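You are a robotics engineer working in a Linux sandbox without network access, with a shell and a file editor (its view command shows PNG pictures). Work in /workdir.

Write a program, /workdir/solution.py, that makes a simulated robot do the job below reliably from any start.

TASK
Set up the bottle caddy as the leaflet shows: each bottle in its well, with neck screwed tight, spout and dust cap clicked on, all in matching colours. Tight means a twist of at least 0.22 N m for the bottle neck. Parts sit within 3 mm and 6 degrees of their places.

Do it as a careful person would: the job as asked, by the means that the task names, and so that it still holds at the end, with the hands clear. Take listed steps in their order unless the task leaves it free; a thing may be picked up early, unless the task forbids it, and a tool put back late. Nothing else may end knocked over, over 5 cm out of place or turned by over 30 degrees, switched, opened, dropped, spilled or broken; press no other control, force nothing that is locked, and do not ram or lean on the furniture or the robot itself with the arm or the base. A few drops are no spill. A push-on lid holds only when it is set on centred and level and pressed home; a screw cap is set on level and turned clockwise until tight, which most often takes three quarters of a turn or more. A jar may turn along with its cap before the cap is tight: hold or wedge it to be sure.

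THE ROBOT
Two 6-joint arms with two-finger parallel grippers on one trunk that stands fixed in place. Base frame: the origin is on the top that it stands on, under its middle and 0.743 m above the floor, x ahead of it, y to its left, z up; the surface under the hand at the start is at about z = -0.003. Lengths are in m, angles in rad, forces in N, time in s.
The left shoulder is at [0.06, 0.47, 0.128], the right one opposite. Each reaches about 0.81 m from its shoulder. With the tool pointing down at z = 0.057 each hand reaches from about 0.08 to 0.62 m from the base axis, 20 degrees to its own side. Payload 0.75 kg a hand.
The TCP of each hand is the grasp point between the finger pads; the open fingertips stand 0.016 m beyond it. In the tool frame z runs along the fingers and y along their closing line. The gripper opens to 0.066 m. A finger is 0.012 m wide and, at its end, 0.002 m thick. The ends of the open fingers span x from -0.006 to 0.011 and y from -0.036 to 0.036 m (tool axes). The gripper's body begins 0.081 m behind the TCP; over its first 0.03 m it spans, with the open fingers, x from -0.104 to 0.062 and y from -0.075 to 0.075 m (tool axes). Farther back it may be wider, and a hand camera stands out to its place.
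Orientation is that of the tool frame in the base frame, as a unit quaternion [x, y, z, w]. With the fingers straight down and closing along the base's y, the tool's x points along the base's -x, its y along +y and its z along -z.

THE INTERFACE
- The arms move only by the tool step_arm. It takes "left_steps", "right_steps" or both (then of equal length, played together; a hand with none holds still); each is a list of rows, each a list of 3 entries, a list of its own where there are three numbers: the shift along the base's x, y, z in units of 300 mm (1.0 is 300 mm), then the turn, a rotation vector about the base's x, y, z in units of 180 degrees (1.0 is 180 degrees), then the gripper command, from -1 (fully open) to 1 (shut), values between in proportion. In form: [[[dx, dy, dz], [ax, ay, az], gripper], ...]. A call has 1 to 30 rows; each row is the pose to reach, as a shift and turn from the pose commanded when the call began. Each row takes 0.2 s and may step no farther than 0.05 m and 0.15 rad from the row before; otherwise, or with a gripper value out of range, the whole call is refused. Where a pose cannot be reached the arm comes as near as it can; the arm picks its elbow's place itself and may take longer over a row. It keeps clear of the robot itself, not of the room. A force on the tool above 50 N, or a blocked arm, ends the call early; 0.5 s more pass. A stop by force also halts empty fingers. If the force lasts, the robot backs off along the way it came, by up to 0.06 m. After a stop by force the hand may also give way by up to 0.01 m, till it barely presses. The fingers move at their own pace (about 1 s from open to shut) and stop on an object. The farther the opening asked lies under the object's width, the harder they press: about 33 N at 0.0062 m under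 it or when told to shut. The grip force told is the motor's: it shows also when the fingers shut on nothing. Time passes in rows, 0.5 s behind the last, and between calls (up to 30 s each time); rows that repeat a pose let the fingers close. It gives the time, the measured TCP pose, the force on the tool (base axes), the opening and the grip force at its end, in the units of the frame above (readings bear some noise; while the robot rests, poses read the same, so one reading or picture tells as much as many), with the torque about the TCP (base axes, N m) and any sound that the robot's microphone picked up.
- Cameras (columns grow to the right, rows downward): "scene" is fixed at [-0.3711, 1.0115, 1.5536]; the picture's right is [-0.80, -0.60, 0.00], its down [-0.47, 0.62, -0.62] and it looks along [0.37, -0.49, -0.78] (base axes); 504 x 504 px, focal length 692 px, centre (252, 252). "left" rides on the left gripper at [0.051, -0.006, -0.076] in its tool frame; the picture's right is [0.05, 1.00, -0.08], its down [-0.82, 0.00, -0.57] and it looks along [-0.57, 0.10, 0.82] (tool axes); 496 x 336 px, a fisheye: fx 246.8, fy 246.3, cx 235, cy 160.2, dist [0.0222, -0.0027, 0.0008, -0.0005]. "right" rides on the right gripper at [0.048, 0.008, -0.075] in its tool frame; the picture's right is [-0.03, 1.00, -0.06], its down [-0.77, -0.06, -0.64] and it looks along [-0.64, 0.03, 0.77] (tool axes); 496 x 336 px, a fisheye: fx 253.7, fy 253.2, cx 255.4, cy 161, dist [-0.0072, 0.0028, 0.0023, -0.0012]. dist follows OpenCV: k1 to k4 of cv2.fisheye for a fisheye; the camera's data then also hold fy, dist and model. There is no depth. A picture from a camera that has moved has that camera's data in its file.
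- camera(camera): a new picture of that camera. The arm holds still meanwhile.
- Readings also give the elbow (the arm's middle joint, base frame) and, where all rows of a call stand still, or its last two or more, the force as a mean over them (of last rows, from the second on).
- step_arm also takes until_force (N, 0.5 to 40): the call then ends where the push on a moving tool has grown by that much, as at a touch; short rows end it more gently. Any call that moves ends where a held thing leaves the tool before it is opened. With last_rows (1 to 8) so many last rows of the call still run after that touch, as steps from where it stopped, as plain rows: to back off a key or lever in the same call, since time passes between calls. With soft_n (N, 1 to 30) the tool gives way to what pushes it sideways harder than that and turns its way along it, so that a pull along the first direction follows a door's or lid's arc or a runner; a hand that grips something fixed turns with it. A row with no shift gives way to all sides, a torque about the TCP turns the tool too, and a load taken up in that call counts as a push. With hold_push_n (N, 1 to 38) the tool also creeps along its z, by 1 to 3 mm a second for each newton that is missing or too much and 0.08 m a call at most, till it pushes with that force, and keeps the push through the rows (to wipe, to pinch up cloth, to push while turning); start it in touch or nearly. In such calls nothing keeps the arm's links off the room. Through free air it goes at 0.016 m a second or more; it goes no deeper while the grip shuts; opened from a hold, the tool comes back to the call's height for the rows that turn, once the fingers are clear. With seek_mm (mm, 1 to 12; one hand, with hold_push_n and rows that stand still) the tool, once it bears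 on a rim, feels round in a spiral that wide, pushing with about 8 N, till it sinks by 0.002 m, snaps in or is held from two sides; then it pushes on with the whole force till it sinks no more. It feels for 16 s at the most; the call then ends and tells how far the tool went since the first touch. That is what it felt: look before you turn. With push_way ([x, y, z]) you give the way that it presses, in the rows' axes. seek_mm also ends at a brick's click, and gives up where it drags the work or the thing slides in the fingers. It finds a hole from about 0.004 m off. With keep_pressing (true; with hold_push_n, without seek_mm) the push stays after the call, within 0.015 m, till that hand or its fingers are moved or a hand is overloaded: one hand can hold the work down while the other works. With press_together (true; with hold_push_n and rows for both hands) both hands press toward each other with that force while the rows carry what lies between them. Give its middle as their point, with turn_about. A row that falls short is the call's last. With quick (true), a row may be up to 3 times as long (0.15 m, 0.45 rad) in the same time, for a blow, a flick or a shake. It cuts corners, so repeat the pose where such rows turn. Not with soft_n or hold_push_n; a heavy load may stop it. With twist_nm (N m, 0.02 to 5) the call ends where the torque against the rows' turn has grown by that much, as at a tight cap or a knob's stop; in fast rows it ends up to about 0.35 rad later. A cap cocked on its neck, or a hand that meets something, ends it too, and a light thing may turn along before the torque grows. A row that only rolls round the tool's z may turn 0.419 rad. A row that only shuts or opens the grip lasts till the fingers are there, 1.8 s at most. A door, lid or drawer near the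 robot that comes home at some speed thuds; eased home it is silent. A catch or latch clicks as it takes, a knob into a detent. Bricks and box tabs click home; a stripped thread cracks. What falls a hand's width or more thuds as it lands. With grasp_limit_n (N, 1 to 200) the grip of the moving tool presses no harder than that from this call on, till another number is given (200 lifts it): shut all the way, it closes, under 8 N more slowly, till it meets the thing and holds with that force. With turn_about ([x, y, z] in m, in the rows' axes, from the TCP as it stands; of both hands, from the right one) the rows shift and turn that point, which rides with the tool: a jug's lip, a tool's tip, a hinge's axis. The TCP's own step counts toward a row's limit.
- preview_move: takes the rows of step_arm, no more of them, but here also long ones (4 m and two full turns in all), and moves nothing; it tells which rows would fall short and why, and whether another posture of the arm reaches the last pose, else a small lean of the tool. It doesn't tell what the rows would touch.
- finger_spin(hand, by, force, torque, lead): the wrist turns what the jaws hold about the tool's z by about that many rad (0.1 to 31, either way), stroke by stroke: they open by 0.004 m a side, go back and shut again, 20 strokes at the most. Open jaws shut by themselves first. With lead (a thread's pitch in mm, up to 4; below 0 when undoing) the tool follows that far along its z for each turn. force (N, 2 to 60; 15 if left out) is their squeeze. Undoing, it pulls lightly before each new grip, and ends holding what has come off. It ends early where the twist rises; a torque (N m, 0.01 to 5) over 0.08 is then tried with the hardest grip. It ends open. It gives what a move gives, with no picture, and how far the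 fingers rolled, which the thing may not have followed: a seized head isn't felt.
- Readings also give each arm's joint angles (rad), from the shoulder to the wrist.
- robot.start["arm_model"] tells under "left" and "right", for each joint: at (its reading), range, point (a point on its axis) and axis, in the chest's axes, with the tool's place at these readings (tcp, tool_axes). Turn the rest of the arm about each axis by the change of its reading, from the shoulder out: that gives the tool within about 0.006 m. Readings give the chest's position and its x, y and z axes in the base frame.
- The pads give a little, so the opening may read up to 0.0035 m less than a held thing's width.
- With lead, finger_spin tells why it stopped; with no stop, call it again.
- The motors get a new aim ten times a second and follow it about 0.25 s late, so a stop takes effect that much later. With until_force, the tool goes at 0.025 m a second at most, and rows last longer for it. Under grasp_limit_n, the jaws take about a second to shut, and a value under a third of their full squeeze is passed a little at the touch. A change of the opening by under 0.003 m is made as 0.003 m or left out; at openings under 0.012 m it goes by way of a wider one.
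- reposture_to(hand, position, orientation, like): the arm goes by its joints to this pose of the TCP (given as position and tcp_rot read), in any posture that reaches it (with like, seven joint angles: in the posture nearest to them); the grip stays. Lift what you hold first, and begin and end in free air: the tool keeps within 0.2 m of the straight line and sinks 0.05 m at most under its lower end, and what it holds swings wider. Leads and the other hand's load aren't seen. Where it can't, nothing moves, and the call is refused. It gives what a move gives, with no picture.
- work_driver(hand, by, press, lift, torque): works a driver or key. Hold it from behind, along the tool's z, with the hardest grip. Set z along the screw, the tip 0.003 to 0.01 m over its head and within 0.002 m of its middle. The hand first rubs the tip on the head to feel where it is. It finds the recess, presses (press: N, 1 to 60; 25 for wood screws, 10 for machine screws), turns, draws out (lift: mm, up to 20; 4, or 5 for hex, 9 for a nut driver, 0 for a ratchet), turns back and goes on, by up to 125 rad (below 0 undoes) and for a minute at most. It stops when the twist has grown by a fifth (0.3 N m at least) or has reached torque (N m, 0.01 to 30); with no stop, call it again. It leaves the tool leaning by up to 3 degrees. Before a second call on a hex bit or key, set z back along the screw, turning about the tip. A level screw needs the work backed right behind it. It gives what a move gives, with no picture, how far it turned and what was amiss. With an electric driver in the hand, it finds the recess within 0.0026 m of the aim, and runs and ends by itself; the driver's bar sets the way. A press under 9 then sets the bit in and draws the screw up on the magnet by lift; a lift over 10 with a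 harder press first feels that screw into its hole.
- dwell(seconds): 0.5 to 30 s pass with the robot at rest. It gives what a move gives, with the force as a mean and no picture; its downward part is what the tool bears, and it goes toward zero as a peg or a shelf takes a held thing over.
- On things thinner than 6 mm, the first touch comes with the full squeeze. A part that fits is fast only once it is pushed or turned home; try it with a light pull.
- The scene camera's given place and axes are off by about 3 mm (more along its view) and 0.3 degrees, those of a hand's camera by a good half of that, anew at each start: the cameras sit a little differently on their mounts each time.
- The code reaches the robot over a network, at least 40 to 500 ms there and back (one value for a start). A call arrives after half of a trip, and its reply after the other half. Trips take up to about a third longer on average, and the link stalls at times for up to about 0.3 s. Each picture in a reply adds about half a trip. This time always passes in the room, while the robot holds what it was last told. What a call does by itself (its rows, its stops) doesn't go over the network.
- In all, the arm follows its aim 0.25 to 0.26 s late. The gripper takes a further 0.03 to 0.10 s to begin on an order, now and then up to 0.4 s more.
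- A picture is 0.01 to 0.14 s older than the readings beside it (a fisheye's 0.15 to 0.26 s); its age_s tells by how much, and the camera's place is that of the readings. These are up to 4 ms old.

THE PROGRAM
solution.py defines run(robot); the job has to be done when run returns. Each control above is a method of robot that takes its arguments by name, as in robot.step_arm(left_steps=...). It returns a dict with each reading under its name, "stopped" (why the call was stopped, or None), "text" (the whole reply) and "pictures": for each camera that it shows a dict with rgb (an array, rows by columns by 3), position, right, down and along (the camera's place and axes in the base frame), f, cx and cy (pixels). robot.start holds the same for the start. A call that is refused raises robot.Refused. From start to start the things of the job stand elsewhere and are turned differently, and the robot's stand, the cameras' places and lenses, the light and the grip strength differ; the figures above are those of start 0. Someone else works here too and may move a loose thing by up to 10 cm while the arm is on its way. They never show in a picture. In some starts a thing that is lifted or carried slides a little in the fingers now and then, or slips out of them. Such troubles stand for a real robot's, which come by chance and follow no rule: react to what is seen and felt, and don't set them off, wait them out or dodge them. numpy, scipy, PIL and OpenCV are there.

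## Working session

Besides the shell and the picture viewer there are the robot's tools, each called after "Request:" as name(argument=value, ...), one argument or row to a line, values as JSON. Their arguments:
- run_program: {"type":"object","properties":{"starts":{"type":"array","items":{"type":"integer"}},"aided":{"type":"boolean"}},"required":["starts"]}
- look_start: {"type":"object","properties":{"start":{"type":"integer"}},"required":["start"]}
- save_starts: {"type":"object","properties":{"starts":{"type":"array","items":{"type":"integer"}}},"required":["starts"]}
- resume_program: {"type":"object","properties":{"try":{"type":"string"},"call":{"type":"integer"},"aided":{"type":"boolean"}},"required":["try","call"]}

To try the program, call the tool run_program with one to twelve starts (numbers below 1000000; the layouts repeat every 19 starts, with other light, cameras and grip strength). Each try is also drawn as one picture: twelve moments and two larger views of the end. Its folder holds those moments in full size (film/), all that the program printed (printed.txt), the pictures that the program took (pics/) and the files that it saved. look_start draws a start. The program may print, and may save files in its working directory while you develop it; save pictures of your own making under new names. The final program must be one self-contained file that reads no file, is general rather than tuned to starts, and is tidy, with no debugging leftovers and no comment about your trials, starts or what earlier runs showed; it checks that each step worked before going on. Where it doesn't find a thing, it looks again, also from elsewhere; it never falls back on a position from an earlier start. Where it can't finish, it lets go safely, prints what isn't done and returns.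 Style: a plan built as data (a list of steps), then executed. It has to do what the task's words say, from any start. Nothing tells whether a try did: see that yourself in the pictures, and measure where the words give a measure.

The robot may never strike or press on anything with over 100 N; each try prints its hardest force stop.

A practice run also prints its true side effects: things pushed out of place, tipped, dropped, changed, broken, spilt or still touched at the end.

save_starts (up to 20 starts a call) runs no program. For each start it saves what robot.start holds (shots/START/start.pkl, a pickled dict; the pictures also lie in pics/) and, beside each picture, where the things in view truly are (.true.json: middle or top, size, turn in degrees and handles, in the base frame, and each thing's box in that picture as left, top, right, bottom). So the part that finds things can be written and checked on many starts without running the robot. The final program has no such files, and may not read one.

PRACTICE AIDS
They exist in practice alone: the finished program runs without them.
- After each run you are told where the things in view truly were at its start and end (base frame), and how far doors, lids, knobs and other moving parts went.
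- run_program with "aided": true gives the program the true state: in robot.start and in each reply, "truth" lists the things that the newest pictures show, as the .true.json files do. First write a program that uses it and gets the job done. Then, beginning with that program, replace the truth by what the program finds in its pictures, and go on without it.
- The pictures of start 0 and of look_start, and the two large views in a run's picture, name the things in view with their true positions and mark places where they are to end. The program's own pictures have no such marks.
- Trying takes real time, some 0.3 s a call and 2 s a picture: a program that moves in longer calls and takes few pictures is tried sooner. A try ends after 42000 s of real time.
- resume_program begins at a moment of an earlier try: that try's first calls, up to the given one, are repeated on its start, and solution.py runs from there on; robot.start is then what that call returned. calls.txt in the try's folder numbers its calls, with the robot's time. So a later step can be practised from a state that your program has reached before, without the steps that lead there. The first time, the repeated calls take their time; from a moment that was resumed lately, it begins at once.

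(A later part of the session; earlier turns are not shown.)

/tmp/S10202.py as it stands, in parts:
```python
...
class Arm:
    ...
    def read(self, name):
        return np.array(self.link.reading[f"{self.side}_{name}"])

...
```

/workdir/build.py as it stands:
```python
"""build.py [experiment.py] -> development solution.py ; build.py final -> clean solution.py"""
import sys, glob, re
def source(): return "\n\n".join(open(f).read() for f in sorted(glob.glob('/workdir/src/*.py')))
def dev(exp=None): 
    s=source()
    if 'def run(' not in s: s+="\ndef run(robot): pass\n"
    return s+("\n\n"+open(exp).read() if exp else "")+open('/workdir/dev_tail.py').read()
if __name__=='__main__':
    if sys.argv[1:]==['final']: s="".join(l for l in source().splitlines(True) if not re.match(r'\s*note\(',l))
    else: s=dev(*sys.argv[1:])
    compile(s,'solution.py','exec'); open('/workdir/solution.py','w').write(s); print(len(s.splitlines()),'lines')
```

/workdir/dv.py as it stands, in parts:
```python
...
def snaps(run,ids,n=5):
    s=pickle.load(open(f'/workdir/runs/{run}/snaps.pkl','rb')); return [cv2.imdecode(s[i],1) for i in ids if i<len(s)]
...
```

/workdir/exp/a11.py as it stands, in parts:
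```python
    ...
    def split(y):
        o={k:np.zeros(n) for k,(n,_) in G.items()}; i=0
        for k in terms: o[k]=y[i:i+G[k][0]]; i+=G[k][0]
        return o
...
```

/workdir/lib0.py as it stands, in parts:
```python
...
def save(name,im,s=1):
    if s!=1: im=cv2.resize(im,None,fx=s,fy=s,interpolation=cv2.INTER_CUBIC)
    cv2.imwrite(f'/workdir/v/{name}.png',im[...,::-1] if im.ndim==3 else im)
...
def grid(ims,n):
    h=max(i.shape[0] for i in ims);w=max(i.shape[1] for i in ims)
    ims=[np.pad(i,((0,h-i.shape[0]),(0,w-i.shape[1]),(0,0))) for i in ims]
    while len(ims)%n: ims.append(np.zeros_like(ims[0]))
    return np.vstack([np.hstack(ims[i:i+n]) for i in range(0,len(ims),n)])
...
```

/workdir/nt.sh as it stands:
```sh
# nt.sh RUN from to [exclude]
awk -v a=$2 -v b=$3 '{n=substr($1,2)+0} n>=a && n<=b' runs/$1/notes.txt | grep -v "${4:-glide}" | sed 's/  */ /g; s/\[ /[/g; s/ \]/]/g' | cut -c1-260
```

```bash
cd /workdir && cat > exp/ins2.py <<'EOF'
import sys,re,glob,numpy as np
kind=sys.argv[1]
num=lambda s:[float(x) for x in re.findall(r'-?\d+\.?\d*(?:e-?\d+)?',s)]
for d in sorted(sum([glob.glob(f'runs/{r}*') for r in sys.argv[2:]],[])):
    L=open(d+'/notes.txt').read().split('\n');step='';lows=[];holds=[]
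    for l in L:
        if 'STEP' in l: step=l.split()[2:5]
        if not step or step[0]!='insert' or step[2]!=kind: continue
        if ' choice ' in l: arm=l.split()[-2][0]+l.split()[-1]
        if ' settle ' in l: lows=[]; se=num(l)[2:]
        if ' lower ' in l: lows.append(num(l)[2:])
        if ' hold ' in l: holds.append(num(l)[1:8])
        if re.match(r'\[\d+\] +in ',l):
            v=num(l.split('(')[0]); m=re.findall(r"\('(\w+)', \[(.*?)\], (\d+)\)",l); T={a:(num(b),int(c)) for a,b,c in m}
            tr=f"{np.subtract(T[kind][0],T['bottle'][0])} {T[kind][1]}" if kind in T and 'bottle' in T else ''
            print(d[5:].replace('_start','_'),int(v[0]),step[1][0],arm,'lat',' '.join(f"{np.hypot(*x[:2]):.1f}" for x in lows[:7]),'| sc',holds[-2][0],holds[-1][0],'sw',holds[-1][5],'| in',v[2:5],round(v[5],1),'| true',tr); lows=[]
EOF
python3 exp/ins2.py neck 029 031 032
```

```text
029_20 424 g r-30 lat 2.2 3.1 4.7 | sc 0.62 0.55 sw -1.3 | in [2.7, 4.6, 13.1] 2.7 | true [ 3.  7. 71.] 1
029_20 442 g r-30 lat 0.9 0.3 1.0 | sc 0.59 0.57 sw -1.3 | in [-1.0, 0.4, 2.7] 1.5 | true [ 0.  0. 65.] 1
029_20 591 r l-7 lat 0.5 1.0 0.8 1.3 | sc 0.62 0.6 sw -1.3 | in [-1.0, -1.1, 4.6] 1.8 | true [ 0. -1. 65.] 1
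029_20 682 y r-7 lat 0.4 0.6 0.3 1.0 | sc 0.45 0.51 sw -0.6 | in [-0.6, 0.8, 2.2] 0.7 | true [ 0.  0. 65.] 0
029_20 769 o r-7 lat 1.8 1.8 1.5 | sc 0.59 0.55 sw -3.0 | in [-0.9, -1.2, 2.5] 2.0 | true [-1. -1. 65.] 1
029_21 614 g r-38 lat 1.6 1.6 1.5 0.8 1.1 1.3 2.0 | sc 0.69 0.68 sw 0.6 | in [-0.3, 3.1, 3.7] 0.9 | true [ 0.  1. 72.] 1
029_21 709 o r-30 lat 1.5 1.8 2.1 2.1 1.3 0.4 | sc 0.54 0.56 sw -0.3 | in [0.1, -0.3, 3.2] 1.1 | true [ 0.  0. 72.] 0
029_21 800 r r-7 lat 0.8 1.1 0.6 0.8 0.7 0.4 | sc 0.57 0.52 sw -0.9 | in [-0.6, 0.5, 4.7] 2.2 | true [ 0.  0. 72.] 0
029_21 893 y r-7 lat 0.8 0.9 1.2 2.5 | sc 0.55 0.58 sw 0.1 | in [0.2, 2.7, 5.8] 1.0 | true [ 0.  3. 73.] 2
029_22 1061 g r-22 lat 0.4 0.4 0.4 0.5 0.3 0.6 0.2 | sc 0.61 0.58 sw 0.6 | in [0.2, 0.5, 3.1] 0.4 | true [-1. -1. 74.] 0
029_22 1159 o r-7 lat 2.0 2.1 2.1 2.3 3.0 | sc 0.55 0.55 sw 0.8 | in [-0.5, 2.6, 4.0] 0.4 | true [ 0.  1. 74.] 1
029_22 1249 y r-7 lat 0.0 0.2 0.3 0.4 0.1 | sc 0.51 0.48 sw -0.0 | in [0.4, -0.0, 3.1] 1.0 | true [ 0.  0. 74.] 0
029_24 524 g r-38 lat 0.6 0.9 1.3 0.9 1.1 | sc 0.64 0.68 sw 2.7 | in [0.7, -0.2, 5.1] 1.9 | true [ 1.  0. 69.] 1
029_24 620 o r-22 lat 2.1 2.3 2.1 2.1 1.8 | sc 0.52 0.47 sw 0.1 | in [-1.6, 1.3, 5.5] 1.2 | true [ 0.  0. 69.] 0
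029_24 741 y r-7 lat 0.4 0.3 0.4 0.4 | sc 0.58 0.56 sw -0.6 | in [0.2, 0.5, 4.9] 1.0 | true [ 0.  0. 69.] 0
029_24 821 r r-7 lat 0.7 0.4 0.2 0.3 0.3 0.3 | sc 0.43 0.48 sw -0.6 | in [0.3, 0.5, 4.2] 1.5 | true [ 0.  0. 69.] 0
029_26 314 g l-7 lat 1.6 0.9 0.8 0.8 | sc 0.56 0.55 sw -1.6 | in [-0.5, -0.5, 5.0] 1.9 | true [ 0. -1. 76.] 1
029_26 415 r r0 lat 0.5 0.8 0.9 0.9 0.7 0.3 0.4 | sc 0.65 0.67 sw -1.4 | in [0.6, -0.2, 3.7] 1.6 | true [ 0.  0. 76.] 0
029_26 505 y r-7 lat 0.6 0.5 0.7 1.0 | sc 0.6 0.59 sw -1.2 | in [0.5, 1.1, 4.7] 1.6 | true [ 0.  1. 76.] 1
029_26 593 o r-22 lat 0.3 0.2 0.3 0.7 | sc 0.53 0.51 sw -0.4 | in [0.5, -0.2, 2.6] 0.8 | true [ 0.  0. 76.] 0
029_27 415 g r-22 lat 1.4 1.4 1.1 | sc 0.67 0.63 sw -1.4 | in [-1.0, -0.4, 3.0] 1.3 | true [ 0.  0. 68.] 0
029_27 509 o r-7 lat 1.0 1.4 1.6 1.5 1.5 1.5 | sc 0.6 0.59 sw -0.8 | in [-1.4, 0.4, 3.7] 1.9 | true [ 0.  0. 68.] 0
029_27 599 r r-7 lat 0.3 0.9 0.6 0.9 | sc 0.63 0.6 sw -0.5 | in [0.1, 0.9, 3.9] 0.8 | true [ 0.  1. 68.] 1
029_27 690 y r-7 lat 0.6 1.5 1.2 1.2 1.5 | sc 0.58 0.58 sw 0.4 | in [-0.2, 1.8, 3.0] 0.2 | true [ 0.  1. 68.] 1
029_29 613 g r-45 lat 0.8 1.8 3.0 | sc 0.54 0.55 sw 2.9 | in [2.1, 1.2, 8.0] 2.1 | true [ 2.  1. 77.] 2
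029_29 729 o l-7 lat 1.0 0.2 0.6 1.2 | sc 0.62 0.64 sw -0.2 | in [-0.3, -1.6, 6.3] 0.8 | true [ 0. -1. 76.] 1
029_29 816 r r-7 lat 0.6 0.6 0.4 0.5 0.8 | sc 0.6 0.6 sw -1.1 | in [0.6, 1.1, 6.5] 1.9 | true [ 0.  0. 76.] 0
029_29 946 y r-7 lat 1.6 2.0 1.8 2.9 3.1 | sc 0.6 0.56 sw -0.0 | in [-0.1, 3.7, 6.3] 0.9 | true [ 0.  3. 76.] 2
029_30 329 g r-30 lat 0.4 0.4 0.6 0.8 0.8 1.6 1.5 | sc 0.6 0.54 sw 0.6 | in [-0.1, 1.8, 3.7] 0.6 | true [-1.  0. 70.] 0
029_30 442 o l-7 lat 1.4 1.1 1.8 0.9 | sc 0.59 0.63 sw -2.0 | in [0.2, -0.7, 4.2] 1.8 | true [ 0.  0. 70.] 0
029_30 530 r r-7 lat 1.6 1.7 1.0 1.5 2.3 | sc 0.47 0.5 sw -0.1 | in [-0.7, 2.6, 5.2] 1.0 | true [ 1.  1. 69.] 1
029_30 613 y r-7 lat 0.7 1.2 0.3 0.7 | sc 0.6 0.5 sw -1.6 | in [0.1, 0.9, 5.6] 2.3 | true [ 1.  0. 70.] 0
031_26 393 g l-7 lat 1.3 1.4 0.9 1.4 1.5 | sc 0.6 0.58 sw -0.8 | in [0.5, -1.9, 4.2] 1.1 | true [-1. -2. 76.] 1
031_26 483 o r-22 lat 0.4 0.4 0.5 1.0 1.1 1.1 0.9 | sc 0.67 0.7 sw -1.3 | in [0.7, 1.0, 3.4] 1.9 | true [ 0.  0. 76.] 0
031_26 577 r r0 lat 1.4 1.7 1.8 0.4 0.7 | sc 0.56 0.62 sw -0.0 | in [0.1, 0.9, 5.2] 1.0 | true [ 0.  0. 77.] 3
031_26 679 y r-7 lat 1.6 2.2 2.4 2.5 3.2 | sc 0.71 0.64 sw 0.1 | in [1.7, 3.4, 4.6] 0.9 | true [ 0.  2. 76.] 1
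031_27 428 g r-22 lat 0.4 0.7 0.3 0.4 1.0 1.3 | sc 0.75 0.74 sw 0.8 | in [1.1, 0.9, 4.0] 0.4 | true [ 0.  0. 68.] 1
031_27 524 o r-7 lat 0.6 0.4 1.4 1.2 1.1 1.3 | sc 0.74 0.72 sw -0.6 | in [-0.2, 1.4, 4.2] 1.9 | true [ 1.  1. 68.] 0
031_27 610 r r-7 lat 0.7 0.8 0.7 1.1 1.5 | sc 0.71 0.68 sw -0.2 | in [1.2, 1.4, 3.8] 1.1 | true [ 0.  1. 68.] 1
031_27 689 y r-7 lat 1.1 1.1 1.0 1.3 | sc 0.68 0.7 sw -0.9 | in [0.4, 1.5, 4.0] 1.2 | true [ 1.  1. 68.] 1
031_31 318 g r-30 lat 0.7 0.6 0.3 0.7 0.9 0.7 | sc 0.73 0.74 sw -0.0 | in [0.0, 0.5, 3.2] 0.8 | true [ 1. -1. 65.] 0
031_31 405 o l-7 lat 0.8 1.3 0.9 0.9 | sc 0.59 0.66 sw -2.0 | in [-0.6, 0.2, 2.7] 1.8 | true [ 0. -1. 65.] 0
031_31 493 r r-7 lat 0.9 0.6 0.4 1.7 | sc 0.65 0.65 sw -0.7 | in [-0.7, 1.3, 3.7] 1.1 | true [ 0.  1. 66.] 1
031_31 583 y r-7 lat 0.7 0.8 1.7 2.3 | sc 0.64 0.66 sw -0.7 | in [0.2, 2.2, 3.3] 1.1 | true [ 0.  2. 65.] 1
031_32 427 o r-15 lat 0.8 0.6 1.0 | sc 0.6 0.59 sw -0.4 | in [-0.2, -0.5, 12.6] 1.1 | true [ 7. -1. 80.] 1
031_32 447 o r-15 lat 0.7 0.9 0.9 | sc 0.6 0.56 sw -0.3 | in [0.7, 1.0, 12.3] 1.1 | true [10.  1. 80.] 0
031_32 465 o r-15 lat 0.6 0.7 0.8 | sc 0.59 0.58 sw -0.7 | in [-0.1, -0.4, 11.7] 1.3 | true [ 7.  0. 80.] 0
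031_32 485 o r-15 lat 1.5 1.6 1.7 1.7 1.8 1.9 2.1 | sc 0.57 0.54 sw -0.9 | in [-1.6, 1.6, 3.4] 1.7 | true [ 0. -1. 73.] 0
031_32 536 r r0 lat 0.4 1.2 | sc 0.54 0.55 sw -2.6 | in [0.5, 0.5, 12.4] 1.9 | true [16. -1. 80.] 1
031_32 554 r r0 lat 1.3 | sc 0.56 0.57 sw -1.9 | in [1.0, 1.6, 13.0] 1.9 | true [18.  0. 80.] 2
031_32 574 r r0 lat 1.1 1.7 | sc 0.61 0.58 sw -0.6 | in [0.4, 1.6, 13.7] 0.6 | true [13.  1. 81.] 2
031_32 808 o l-7 lat 1.3 0.8 1.9 2.3 3.8 | sc 0.65 0.56 sw 0.0 | in [1.0, -4.5, 3.5] 1.9 | true [ 0.  0. 73.] 0
031_32 887 r r-7 lat 0.4 0.0 1.1 | sc 0.53 0.52 sw -1.6 | in [-0.5, -1.0, 2.5] 2.1 | true [ 0.  0. 73.] 0
031_32 965 y r-7 lat 0.4 0.4 0.8 | sc 0.6 0.61 sw 0.0 | in [0.5, -0.7, 2.8] 1.2 | true [ 1.  0. 73.] 0
031_32 1079 g l-7 lat 0.2 0.7 0.4 0.6 1.6 | sc 0.65 0.67 sw -2.7 | in [0.6, -0.9, 3.7] 2.4 | true [ 0.  0. 73.] 0
031_33 420 o l-7 lat 0.1 0.4 0.5 0.6 | sc 0.61 0.66 sw -0.7 | in [0.3, -0.9, 5.1] 1.3 | true [-1. -1. 73.] 1
031_33 504 r r-7 lat 1.0 2.4 2.1 3.5 | sc 0.7 0.62 sw -0.5 | in [0.8, 2.3, 6.0] 1.0 | true [ 0.  1. 74.] 1
031_33 586 y r-7 lat 0.4 0.5 1.3 2.1 | sc 0.61 0.63 sw -0.4 | in [0.8, 1.9, 6.1] 1.0 | true [ 1.  2. 74.] 1
031_33 677 g l-7 lat 1.9 2.3 2.0 1.6 1.6 | sc 0.72 0.7 sw -2.6 | in [-0.9, -0.8, 4.9] 2.3 | true [ 0. -1. 74.] 0
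032_34 427 g r-30 lat 0.5 0.1 0.4 0.4 0.4 0.4 0.4 | sc 0.77 0.72 sw -0.1 | in [0.5, 0.6, 3.9] 1.0 | true [ 0.  0. 65.] 1
032_34 524 o r-15 lat 0.4 0.6 0.4 0.2 0.1 0.1 0.1 | sc 0.67 0.69 sw -1.2 | in [0.1, 0.5, 3.5] 2.1 | true [ 0.  0. 65.] 0
032_34 619 r r-7 lat 1.2 1.2 0.8 0.9 1.8 | sc 0.69 0.67 sw -1.4 | in [-0.1, 1.4, 3.5] 2.0 | true [ 0.  0. 65.] 0
032_34 711 y r-7 lat 0.5 0.3 1.7 2.0 | sc 0.65 0.61 sw -1.1 | in [0.1, 1.5, 4.1] 1.3 | true [ 0.  1. 66.] 1
032_35 305 g l0 lat 0.4 0.4 0.6 0.9 | sc 0.66 0.66 sw -1.6 | in [0.9, -0.6, 3.8] 1.5 | true [ 0.  0. 70.] 0
032_35 391 o r-15 lat 0.4 0.4 0.3 0.4 0.2 0.7 | sc 0.72 0.66 sw -0.6 | in [0.5, 1.0, 2.9] 1.5 | true [ 1.  0. 70.] 0
032_35 512 r r-7 lat 1.0 1.0 0.6 0.6 | sc 0.46 0.45 sw -2.2 | in [-0.1, 0.7, 3.2] 2.1 | true [ 1.  0. 70.] 1
032_35 668 y r-7 lat 0.4 0.6 0.7 | sc 0.58 0.63 sw -1.9 | in [-0.4, -0.5, 3.1] 1.8 | true [ 0.  0. 70.] 0
032_36 314 g r-45 lat 0.7 0.5 0.9 1.3 | sc 0.62 0.61 sw 2.4 | in [-0.2, 0.4, 6.4] 1.9 | true [ 1.  1. 72.] 1
032_36 407 r r-7 lat 1.6 1.1 1.5 1.8 1.7 | sc 0.49 0.58 sw -3.9 | in [-0.1, -1.7, 6.9] 3.7 | true [ 0. -2. 71.] 2
032_36 490 y r-7 lat 0.6 0.6 1.0 1.0 | sc 0.65 0.63 sw -1.9 | in [-0.3, 0.6, 4.2] 1.9 | true [ 0.  0. 72.] 0
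032_36 586 o r-22 lat 1.0 0.8 0.8 0.9 0.5 0.6 1.0 | sc 0.67 0.69 sw -1.4 | in [0.6, 1.0, 4.1] 2.2 | true [ 1. -1. 72.] 1
032_37 513 o r-7 lat 1.2 1.4 0.9 0.9 0.8 | sc 0.62 0.65 sw -0.3 | in [0.4, 0.7, 5.3] 1.8 | true [ 0.  0. 72.] 0
032_37 623 r r-7 lat 2.1 2.0 1.5 2.4 2.4 2.6 | sc 0.59 0.53 sw -1.0 | in [0.6, 1.8, 5.1] 1.9 | true [ 0.  0. 72.] 0
032_37 717 y r-7 lat 2.8 2.8 3.4 3.2 3.6 | sc 0.66 0.45 sw -4.1 | in [1.5, 2.7, 5.9] 3.0 | true [ 2.  6. 74.] 8
032_37 767 g r-22 lat 0.7 1.1 1.7 1.8 | sc 0.72 0.69 sw 1.2 | in [0.5, -0.8, 9.6] 0.6 | true [ 0.  1. 72.] 1
032_37 791 g r-22 lat 0.7 1.8 1.3 1.6 1.4 1.3 | sc 0.65 0.64 sw 0.7 | in [-0.0, 1.9, 4.7] 0.6 | true [ 0.  0. 72.] 0
032_39 335 g r-30 lat 1.1 0.9 1.0 0.6 | sc 0.73 0.71 sw 0.3 | in [0.3, -0.2, 2.5] 0.1 | true [ 0.  0. 65.] 0
032_39 456 r r-7 lat 0.4 0.2 0.5 0.8 | sc 0.59 0.57 sw -1.8 | in [-0.2, 0.3, 3.4] 2.2 | true [-1.  0. 65.] 0
032_39 537 y r-7 lat 0.7 0.7 0.3 0.5 | sc 0.6 0.59 sw -1.0 | in [0.6, 0.8, 3.8] 1.1 | true [-1.  1. 65.] 0
032_39 621 o r-7 lat 0.9 0.9 0.9 0.8 | sc 0.58 0.58 sw -1.3 | in [-0.6, 0.5, 2.9] 1.5 | true [ 0.  0. 65.] 1
032_41 461 o r-7 lat 0.9 0.4 0.5 0.2 0.1 | sc 0.68 0.7 sw -1.8 | in [0.1, -0.0, 4.8] 2.0 | true [ 0.  1. 73.] 0
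032_41 549 r r-7 lat 0.5 0.8 1.0 2.1 | sc 0.71 0.69 sw 0.2 | in [0.7, 2.1, 5.3] 0.6 | true [ 0.  2. 73.] 2
032_41 631 y r-7 lat 0.4 0.4 0.5 1.6 | sc 0.71 0.68 sw -0.5 | in [-0.0, 1.8, 5.2] 0.9 | true [ 0.  2. 73.] 1
032_41 722 g r-22 lat 0.6 0.5 0.9 0.5 1.0 1.7 | sc 0.66 0.67 sw 0.6 | in [1.0, 1.9, 4.6] 0.2 | true [ 1.  1. 74.] 1
032_49 393 g r-30 lat 0.5 0.9 1.0 0.9 1.0 1.8 | sc 0.8 0.75 sw 2.6 | in [2.1, 0.7, 4.2] 1.5 | true [ 1.  0. 69.] 1
032_49 482 o r-15 lat 0.1 0.6 0.2 0.4 0.5 0.9 0.6 | sc 0.7 0.7 sw -1.1 | in [0.3, 1.4, 4.2] 2.0 | true [ 1.  0. 70.] 0
032_49 582 r r-15 lat 0.9 1.7 2.1 2.1 3.5 | sc 0.55 0.56 sw 0.8 | in [0.6, 3.3, 4.2] 0.2 | true [ 0.  1. 69.] 1
032_49 670 y r-7 lat 1.2 0.8 0.8 2.5 | sc 0.7 0.69 sw -0.2 | in [-0.5, 2.2, 5.2] 0.9 | true [ 0.  2. 69.] 1
```

```bash
cd /workdir && for n in 35 36 37 39 41; do echo == $n; grep -v "glide\|settle" runs/032_start$n/notes.txt | grep -B3 -A1 "SETBACK.*not where" | grep -v "^\[[0-9]*\]        " | sed 's/  */ /g' | cut -c1-170 | head -24; grep relocate runs/032_start$n/notes.txt | head -4| sed 's/  */ /g' | cut -c1-170; done
```

```text
== 35
[444] choice red neck [inf, 1.4] right -7
[449] refit red neck 1 0.41 [ 0.1 0.4 -1.3] [ 0. -0. -0.1] #96
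[454] refit red neck 2 0.35 [0. 0. 0.2] [ 0. -0. 0.5] #97
[454] SETBACK insert red neck the red neck is not where it should be
--
[460] STEP insert yellow neck checkpoint 460
[460] choice yellow neck [inf, 1.9] right -7
[464] refit yellow neck 1 0.04 [0.1 0.1 0.1] [-0. -0. 0.] #101
[464] SETBACK insert yellow neck the yellow neck is not where it should be
--
[559] inch 0.1059 0.4304 46.8
[562] released 0.532 0.4581 [-0.5 -2.6 -1.6]
[564] refit red bottle 1 0.07 [0. 0.4 0.4] [-0. 0. -0.8] #123
[564] SETBACK tighten red neck the red bottle is not where it should be
[632] None
[460] relocate red neck [0.38, 0.0, 0.38] [ 0.521 -0.3837 0.0198] [ 0.521 -0.3842 0.0212] [0.0144 0.016 0.9998] ['#98', '#99', '#100']
[471] relocate yellow neck [0.0, 0.0, 0.62] [ 0.2592 -0.3017 0.0194] [ 0.1694 -0.2815 0.0194] [-0.0032 -0.0009 1. ] ['#102', '#103', '#104']
[638] relocate red neck [0.57, 0.55, 0.03] [ 0.3128 -0.0265 0.1344] [ 0.3123 -0.0257 0.1342] [-0.0082 -0.0085 0.9999] ['#124', '#125', '#126']
[1076] relocate green cap [0.03, 0.0, 0.66] [0.1965 0.2341 0.056 ] [0.2009 0.2364 0.0157] [-0.016 -0.0078 0.9998] ['#227', '#228', '#229']
== 36
[357] STEP insert orange neck checkpoint 357
[357] choice orange neck [inf, 4.3] right -30
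[362] refit orange neck 1 0.03 [ 0.7 -0.4 0.2] [ 0. 0. -0.] #76
[362] SETBACK insert orange neck the orange neck is not where it should be
[370] relocate orange neck [0.0, 0.0, 0.77] [ 0.3837 -0.4656 0.0208] [ 0.3556 -0.3895 0.0217] [0.0062 0.0037 1. ] ['#77', '#78', '#79']
[1189] relocate red cap [0.03, 0.0, 0.89] [0.2867 0.3114 0.0533] [0.2841 0.3093 0.0036] [ 0.3837 0.9233 -0.017 ] ['#261', '#262', '#263']
== 37
[331] caddy 0 [0. 0. 0.] -5.489
[333] hold yellow bottle 0.82 [-0.1 0. 0.2] [-0. 0. 0.1] #53
[333] refit walnut caddy 1 0 [0. 0. 0.] [0. 0. 0.] #54
[333] SETBACK insert yellow bottle the walnut caddy is not where it should be
[333] choice yellow bottle [5.6, 24.2, 36.0] right -52
--
[464] STEP insert green neck checkpoint 464
[464] choice green neck [inf, 3.6] right -30
[468] refit green neck 1 0.02 [ 0.4 -0.4 -0.2] [ 0. 0. -0.] #74
[468] SETBACK insert green neck the green neck is not where it should be
--
[717] in 2 [1.5 2.7 5.9] 2.976 ([('bottle', [312, -120, 72], 0), ('neck', [314, -114, 146], 8)], array([ 306.9, -117.4, 142.1]))
[719] released 0.07998 -0.5798 [0.8 1.3 1.8]
[721] refit yellow bottle 1 0.08 [-0.2 1.4 -0.1] [-0. -0. -0.] #134
[721] SETBACK insert yellow neck the yellow bottle is not where it should be
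--
[1771] caddy 0.48 [-0.1 -3.1 0. ] -5.702
[1773] hold red spout 0.62 [ 1.6 0.3 -1.4] [-0.2 -1.1 -0.2] #228
[1773] refit red bottle 1 0.1 [1.9 0.7 0. ] [-0. 0. 0.3] #229
[1773] SETBACK insert red spout the red bottle is not where it should be
[1773] choice red spout [8.0, 24.9, 36.0] right 46
--
[1819] caddy 0.48 [ 0.8 2.2 -0. ] -5.574
[1821] hold red spout 0.67 [-1.1 0. 0.2] [-0. 3.5 -0. ] #239
[243] relocate yellow bottle [0.0, 0.0, 0.09] [0.3931 0.0025 0.2103] [ 0.4096 -0.0849 0.0511] [ 0.0056 -0.0068 1. ] ['#46', '#47', '#48']
[421] relocate yellow bottle [0.72, 0.0] [ 0.0696 -0.1189 0.0548] [ 0.0706 -0.1178 0.0536] [ 0.0136 -0.0098 0.9999] ['#57', '#58', '#59']
[475] relocate green neck [0.0, 0.0, 0.75] [ 0.2491 -0.4306 0.0193] [ 0.2897 -0.4868 0.0203] [0.0076 0.016 0.9998] ['#75', '#76', '#77']
[577] relocate orange neck [0.68, 0.68] [0.3203 0.0377 0.1346] [0.3201 0.0372 0.1352] [0.0139 0.0203 0.9997] ['#98', '#99', '#100']
== 39
[403] eased 2.8 [-0.1 -0.4 7.1] [-3.2 -0.3 5.2]
[405] released 0.08536 -0.5118 [-1.9 -0.7 2.6]
[407] refit orange neck 1 0.1 [-1.3 -3.5 -0.5] [-0.4 0.7 -1.6] #95
[407] SETBACK insert orange neck the orange neck is not where it should be
--
[1297] choice yellow cap [6.9, 0.4] right 0
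[1302] caddy 0.66 [-2. -1.3 0. ] -5.838
[1304] refit yellow cap 1 0.14 [ 1.1 -0.2 -0.1] [-0. 0. -0.] #302
[1304] SETBACK click yellow cap the yellow cap is not where it should be
[1311] relocate yellow cap [0.0, 0.0, 0.0] [ 0.2912 -0.1001 0.1714] [ 0.2912 -0.1001 0.1714] [0.0037 0.0014 1. ] ['#303', '#304', '#305']
[414] relocate orange neck [0.53, 0.0, 0.57] [ 0.5299 -0.3605 0.0227] [ 0.5279 -0.3671 0.0163] [0.0063 0.0034 1. ] ['#96', '#97', '#98']
[1133] relocate orange cap [0.0, 0.0, 0.82] [0.5303 0.2384 0.048 ] [0.4932 0.2231 0.0025] [ 0.1933 0.9795 -0.057 ] ['#262', '#263', '#264']
[1311] relocate yellow cap [0.0, 0.0, 0.0] [ 0.2912 -0.1001 0.1714] [ 0.2912 -0.1001 0.1714] [0.0037 0.0014 1. ] ['#303', '#304', '#305']
[1527] relocate yellow cap [0.0, 0.0, 0.0] [ 0.2912 -0.1001 0.1714] [ 0.2912 -0.1001 0.1714] [0.0037 0.0014 1. ] ['#323', '#324', '#325']
== 41
[411] STEP insert green neck checkpoint 411
[411] choice green neck [inf, 2.7] right -22
[416] refit green neck 1 0.01 [ 0. -0.1 -0. ] [ 0. -0. -0.] #98
[416] SETBACK insert green neck the green neck is not where it should be
[422] relocate green neck [0.0, 0.0, 0.86] [ 0.4563 -0.3138 0.0161] [ 0.5158 -0.3565 0.0155] [-0.01 0.0023 0.9999] ['#99', '#100', '#101']
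```

```bash
cd /workdir && sh nt.sh 032_start35 510 565 "glide\|settle\|lower"; sh nt.sh 032_start35 636 642 "glide\|settle\|lower"; grep -A22 "STEP tighten red" runs/032_start35/notes.txt | grep "stroke\|inch\|STEP" | tail; sh nt.sh 032_start39 380 415 "glide\|settle\|^\[[0-9]*\]        "; cat > /tmp/s.py <<'EOF'
from dv import *
save('a',grid(snaps('032_start35',[96,97,98,123,124])+snaps('032_start37',[96,97])+snaps('032_start39',[93,94,95]),5))
EOF
./py /tmp/s.py
```

```text
[511] slid? 0.4518 0.4054 0.4618
[511] hold red neck 0.45 [0.6 -0. -0.2] [-0.1 -2.2 0.] #115
[512] in 2 [-0.1 0.7 3.2] 2.058 ([('bottle', [308, -25, 68], 1), ('neck', [309, -25, 138], 1)], array([312.2, -27. , 139.7]))
[514] released 0.3495 2.21 [3. 6.3 -0.9]
[516] refit red bottle 1 0.35 [-0.7 2.6 1.5] [-0. -0. 0.] #116
[517] seated 0.55 [-0.4 0.6 2.9] 0.7468 #117 ([('bottle', [308, -25, 68], 0), ('neck', [308, -25, 138], 0)], array([312.2, -27. , 139.7]))
[517] caddy 0.59 [-0. -1.4 -0.] -5.706
[517] STEP tighten red neck checkpoint 517
[517] choice red neck [4.1] right 0
[519] caddy 0.48 [-0.1 -3.1 -0.] -5.717
[521] refit red neck 1 0.67 [0.4 2.6 0.8] [0. 0. -0.4] #118
[526] refit red neck 2 0.68 [0. 0.1 0.3] [0. 0. 0.1] #119
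[531] refit red neck 2 0.55 [-0.1 0. -0.5] [0. 0. 0.4] #120
[535] stroke 3.926 3.927 0.04883 47.3 [1.6 -1.8 -2.]
[540] refit red neck 1 0.41 [-0.1 0.4 -0.4] [0. 0. 0.] #121
[544] robot: step_arm ['stopped in row 11 (right hand): the torque grew by the amount asked; the commanded pose is now the measured one']
[545] stroke 3.819 3.927 0.02982 45.9 [0.9 -0.2 1.2]
[546] inch 3.864 0.3252 45.9
[551] refit red neck 1 0.54 [0.8 -0.1 -0.2] [0. 0. 0.3] #122
[556] robot: step_arm ['stopped in row 3 (right hand): the torque grew by the amount asked; the commanded pose is now the measured one']
[557] stroke 0.03284 3.927 0.0005917 46.8 [-0.9 0.9 0.1]
[558] inch 0.08746 0.241 46.8
[559] inch 0.1059 0.4304 46.8
[562] released 0.532 0.4581 [-0.5 -2.6 -1.6]
[564] refit red bottle 1 0.07 [0. 0.4 0.4] [-0. 0. -0.8] #123
[564] SETBACK tighten red neck the red bottle is not where it should be
[638] red neck 0.015 [0.3571 0.3961 0.037] 2 0.005432
[638] red neck 0 [0.2661 0.0771 0.0228] 2 0
[638] red neck 0.015 [0.3561 0.4006 0.0328] 2 0.03396
[638] red neck 0 [0.2618 0.0716 0.0192] 2 0
[638] red neck 0.015 [0.3555 0.3835 0.023] 2 0.0341
[638] red neck 0 [0.2685 0.0845 0.0205] 2 0
[638] red neck 0.015 [0.3567 0.3766 0.0377] 2 0.000974
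[638] red neck 0 [0.2623 0.0769 0.0224] 2 0
[638] relocate red neck [0.57, 0.55, 0.03] [0.3128 -0.0265 0.1344] [0.3123 -0.0257 0.1342] [-0.0082 -0.0085 0.9999] ['#124', '#125', '#126']
[638] refit red bottle 3 0.56 [0.4 1.1 0.5] [0. 0. -0.1] #127
[639] seated 0.62 [0.5 -0.8 -1.1] 0.6094 #128 ([('bottle', [309, -24, 68], 0), ('neck', [309, -24, 133], 0)], array([312.3, -25.7, 134.2]))
[639] caddy 0.7 [0.3 0.3 -0.] -5.618
[639] STEP insert yellow neck checkpoint 639
[639] choice yellow neck [112.1, 2.1] right -7
[517] STEP tighten red neck checkpoint 517
[535]       stroke 3.926 3.927 0.04883 47.3 [ 1.6 -1.8 -2. ]
[545]       stroke 3.819 3.927 0.02982 45.9 [ 0.9 -0.2  1.2]
[716] STEP tighten red neck checkpoint 716
[730]       stroke 0.002586 3.142 0.02098 45.9 [0.1 0.3 1.5]
[731]       inch 0.005915 0.6703 45.9
[380] seated 0.8 [-0.2 -0.6 -0.7] 1.385 #89 ([('bottle', [318, 117, 64], 0), ('neck', [318, 117, 124], 0)], array([312.5, 119. , 122.9]))
[380] caddy 0.51 [1.3 -0.3 -0.] -5.588
[380] STEP insert orange neck checkpoint 380
[380] choice orange neck [inf, 41.7, inf, 18.6, inf, inf] right 30
[385] refit orange neck 1 0.64 [-0.6 -0.7 -0.6] [0. 0. -0.2] #90
[388] refit orange neck 2 0.65 [-0. -0.2 0.2] [-0. 0. -0.3] #91
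[390] refit orange neck 2 0.62 [-0.1 0. 0.7] [-0. 0. -0.1] #92
[391] lower -0.04561 [-0.7 -0.3 0.2] [0.8 2.1 4.1]
[392] took orange neck 44.2 44.07 12.6 1.044 [-1.3 -0.4 -0.6]
[394] slid? 0.4407 0.4643 0.58
[394] hold orange neck 0.44 [-0.1 -0.2 0.9] [0. 1.1 0.] #93
[394] choice orange neck [30.2, 6.9, 24.5, 36.0] right 29
[399] slid? 0.4135 0.4373 0.522
[399] hold orange neck 0.41 [0.3 -0. 0.2] [0. -1.7 0.] #94
[401] lower 6 [-0.3 -0.7 7.] [-2.3 0.2 2.8]
[402] lower 2 [-0.1 -0.5 7.1] [-4. -2.9 9.9]
[403] eased 2.8 [-0.1 -0.4 7.1] [-3.2 -0.3 5.2]
[405] released 0.08536 -0.5118 [-1.9 -0.7 2.6]
[407] refit orange neck 1 0.1 [-1.3 -3.5 -0.5] [-0.4 0.7 -1.6] #95
[407] SETBACK insert orange neck the orange neck is not where it should be
[414] relocate orange neck [0.53, 0.0, 0.57] [0.5299 -0.3605 0.0227] [0.5279 -0.3671 0.0163] [0.0063 0.0034 1.] ['#96', '#97', '#98']
[414] STEP insert red neck checkpoint 414
[414] choice red neck [1.6, 1.6] right -7
```

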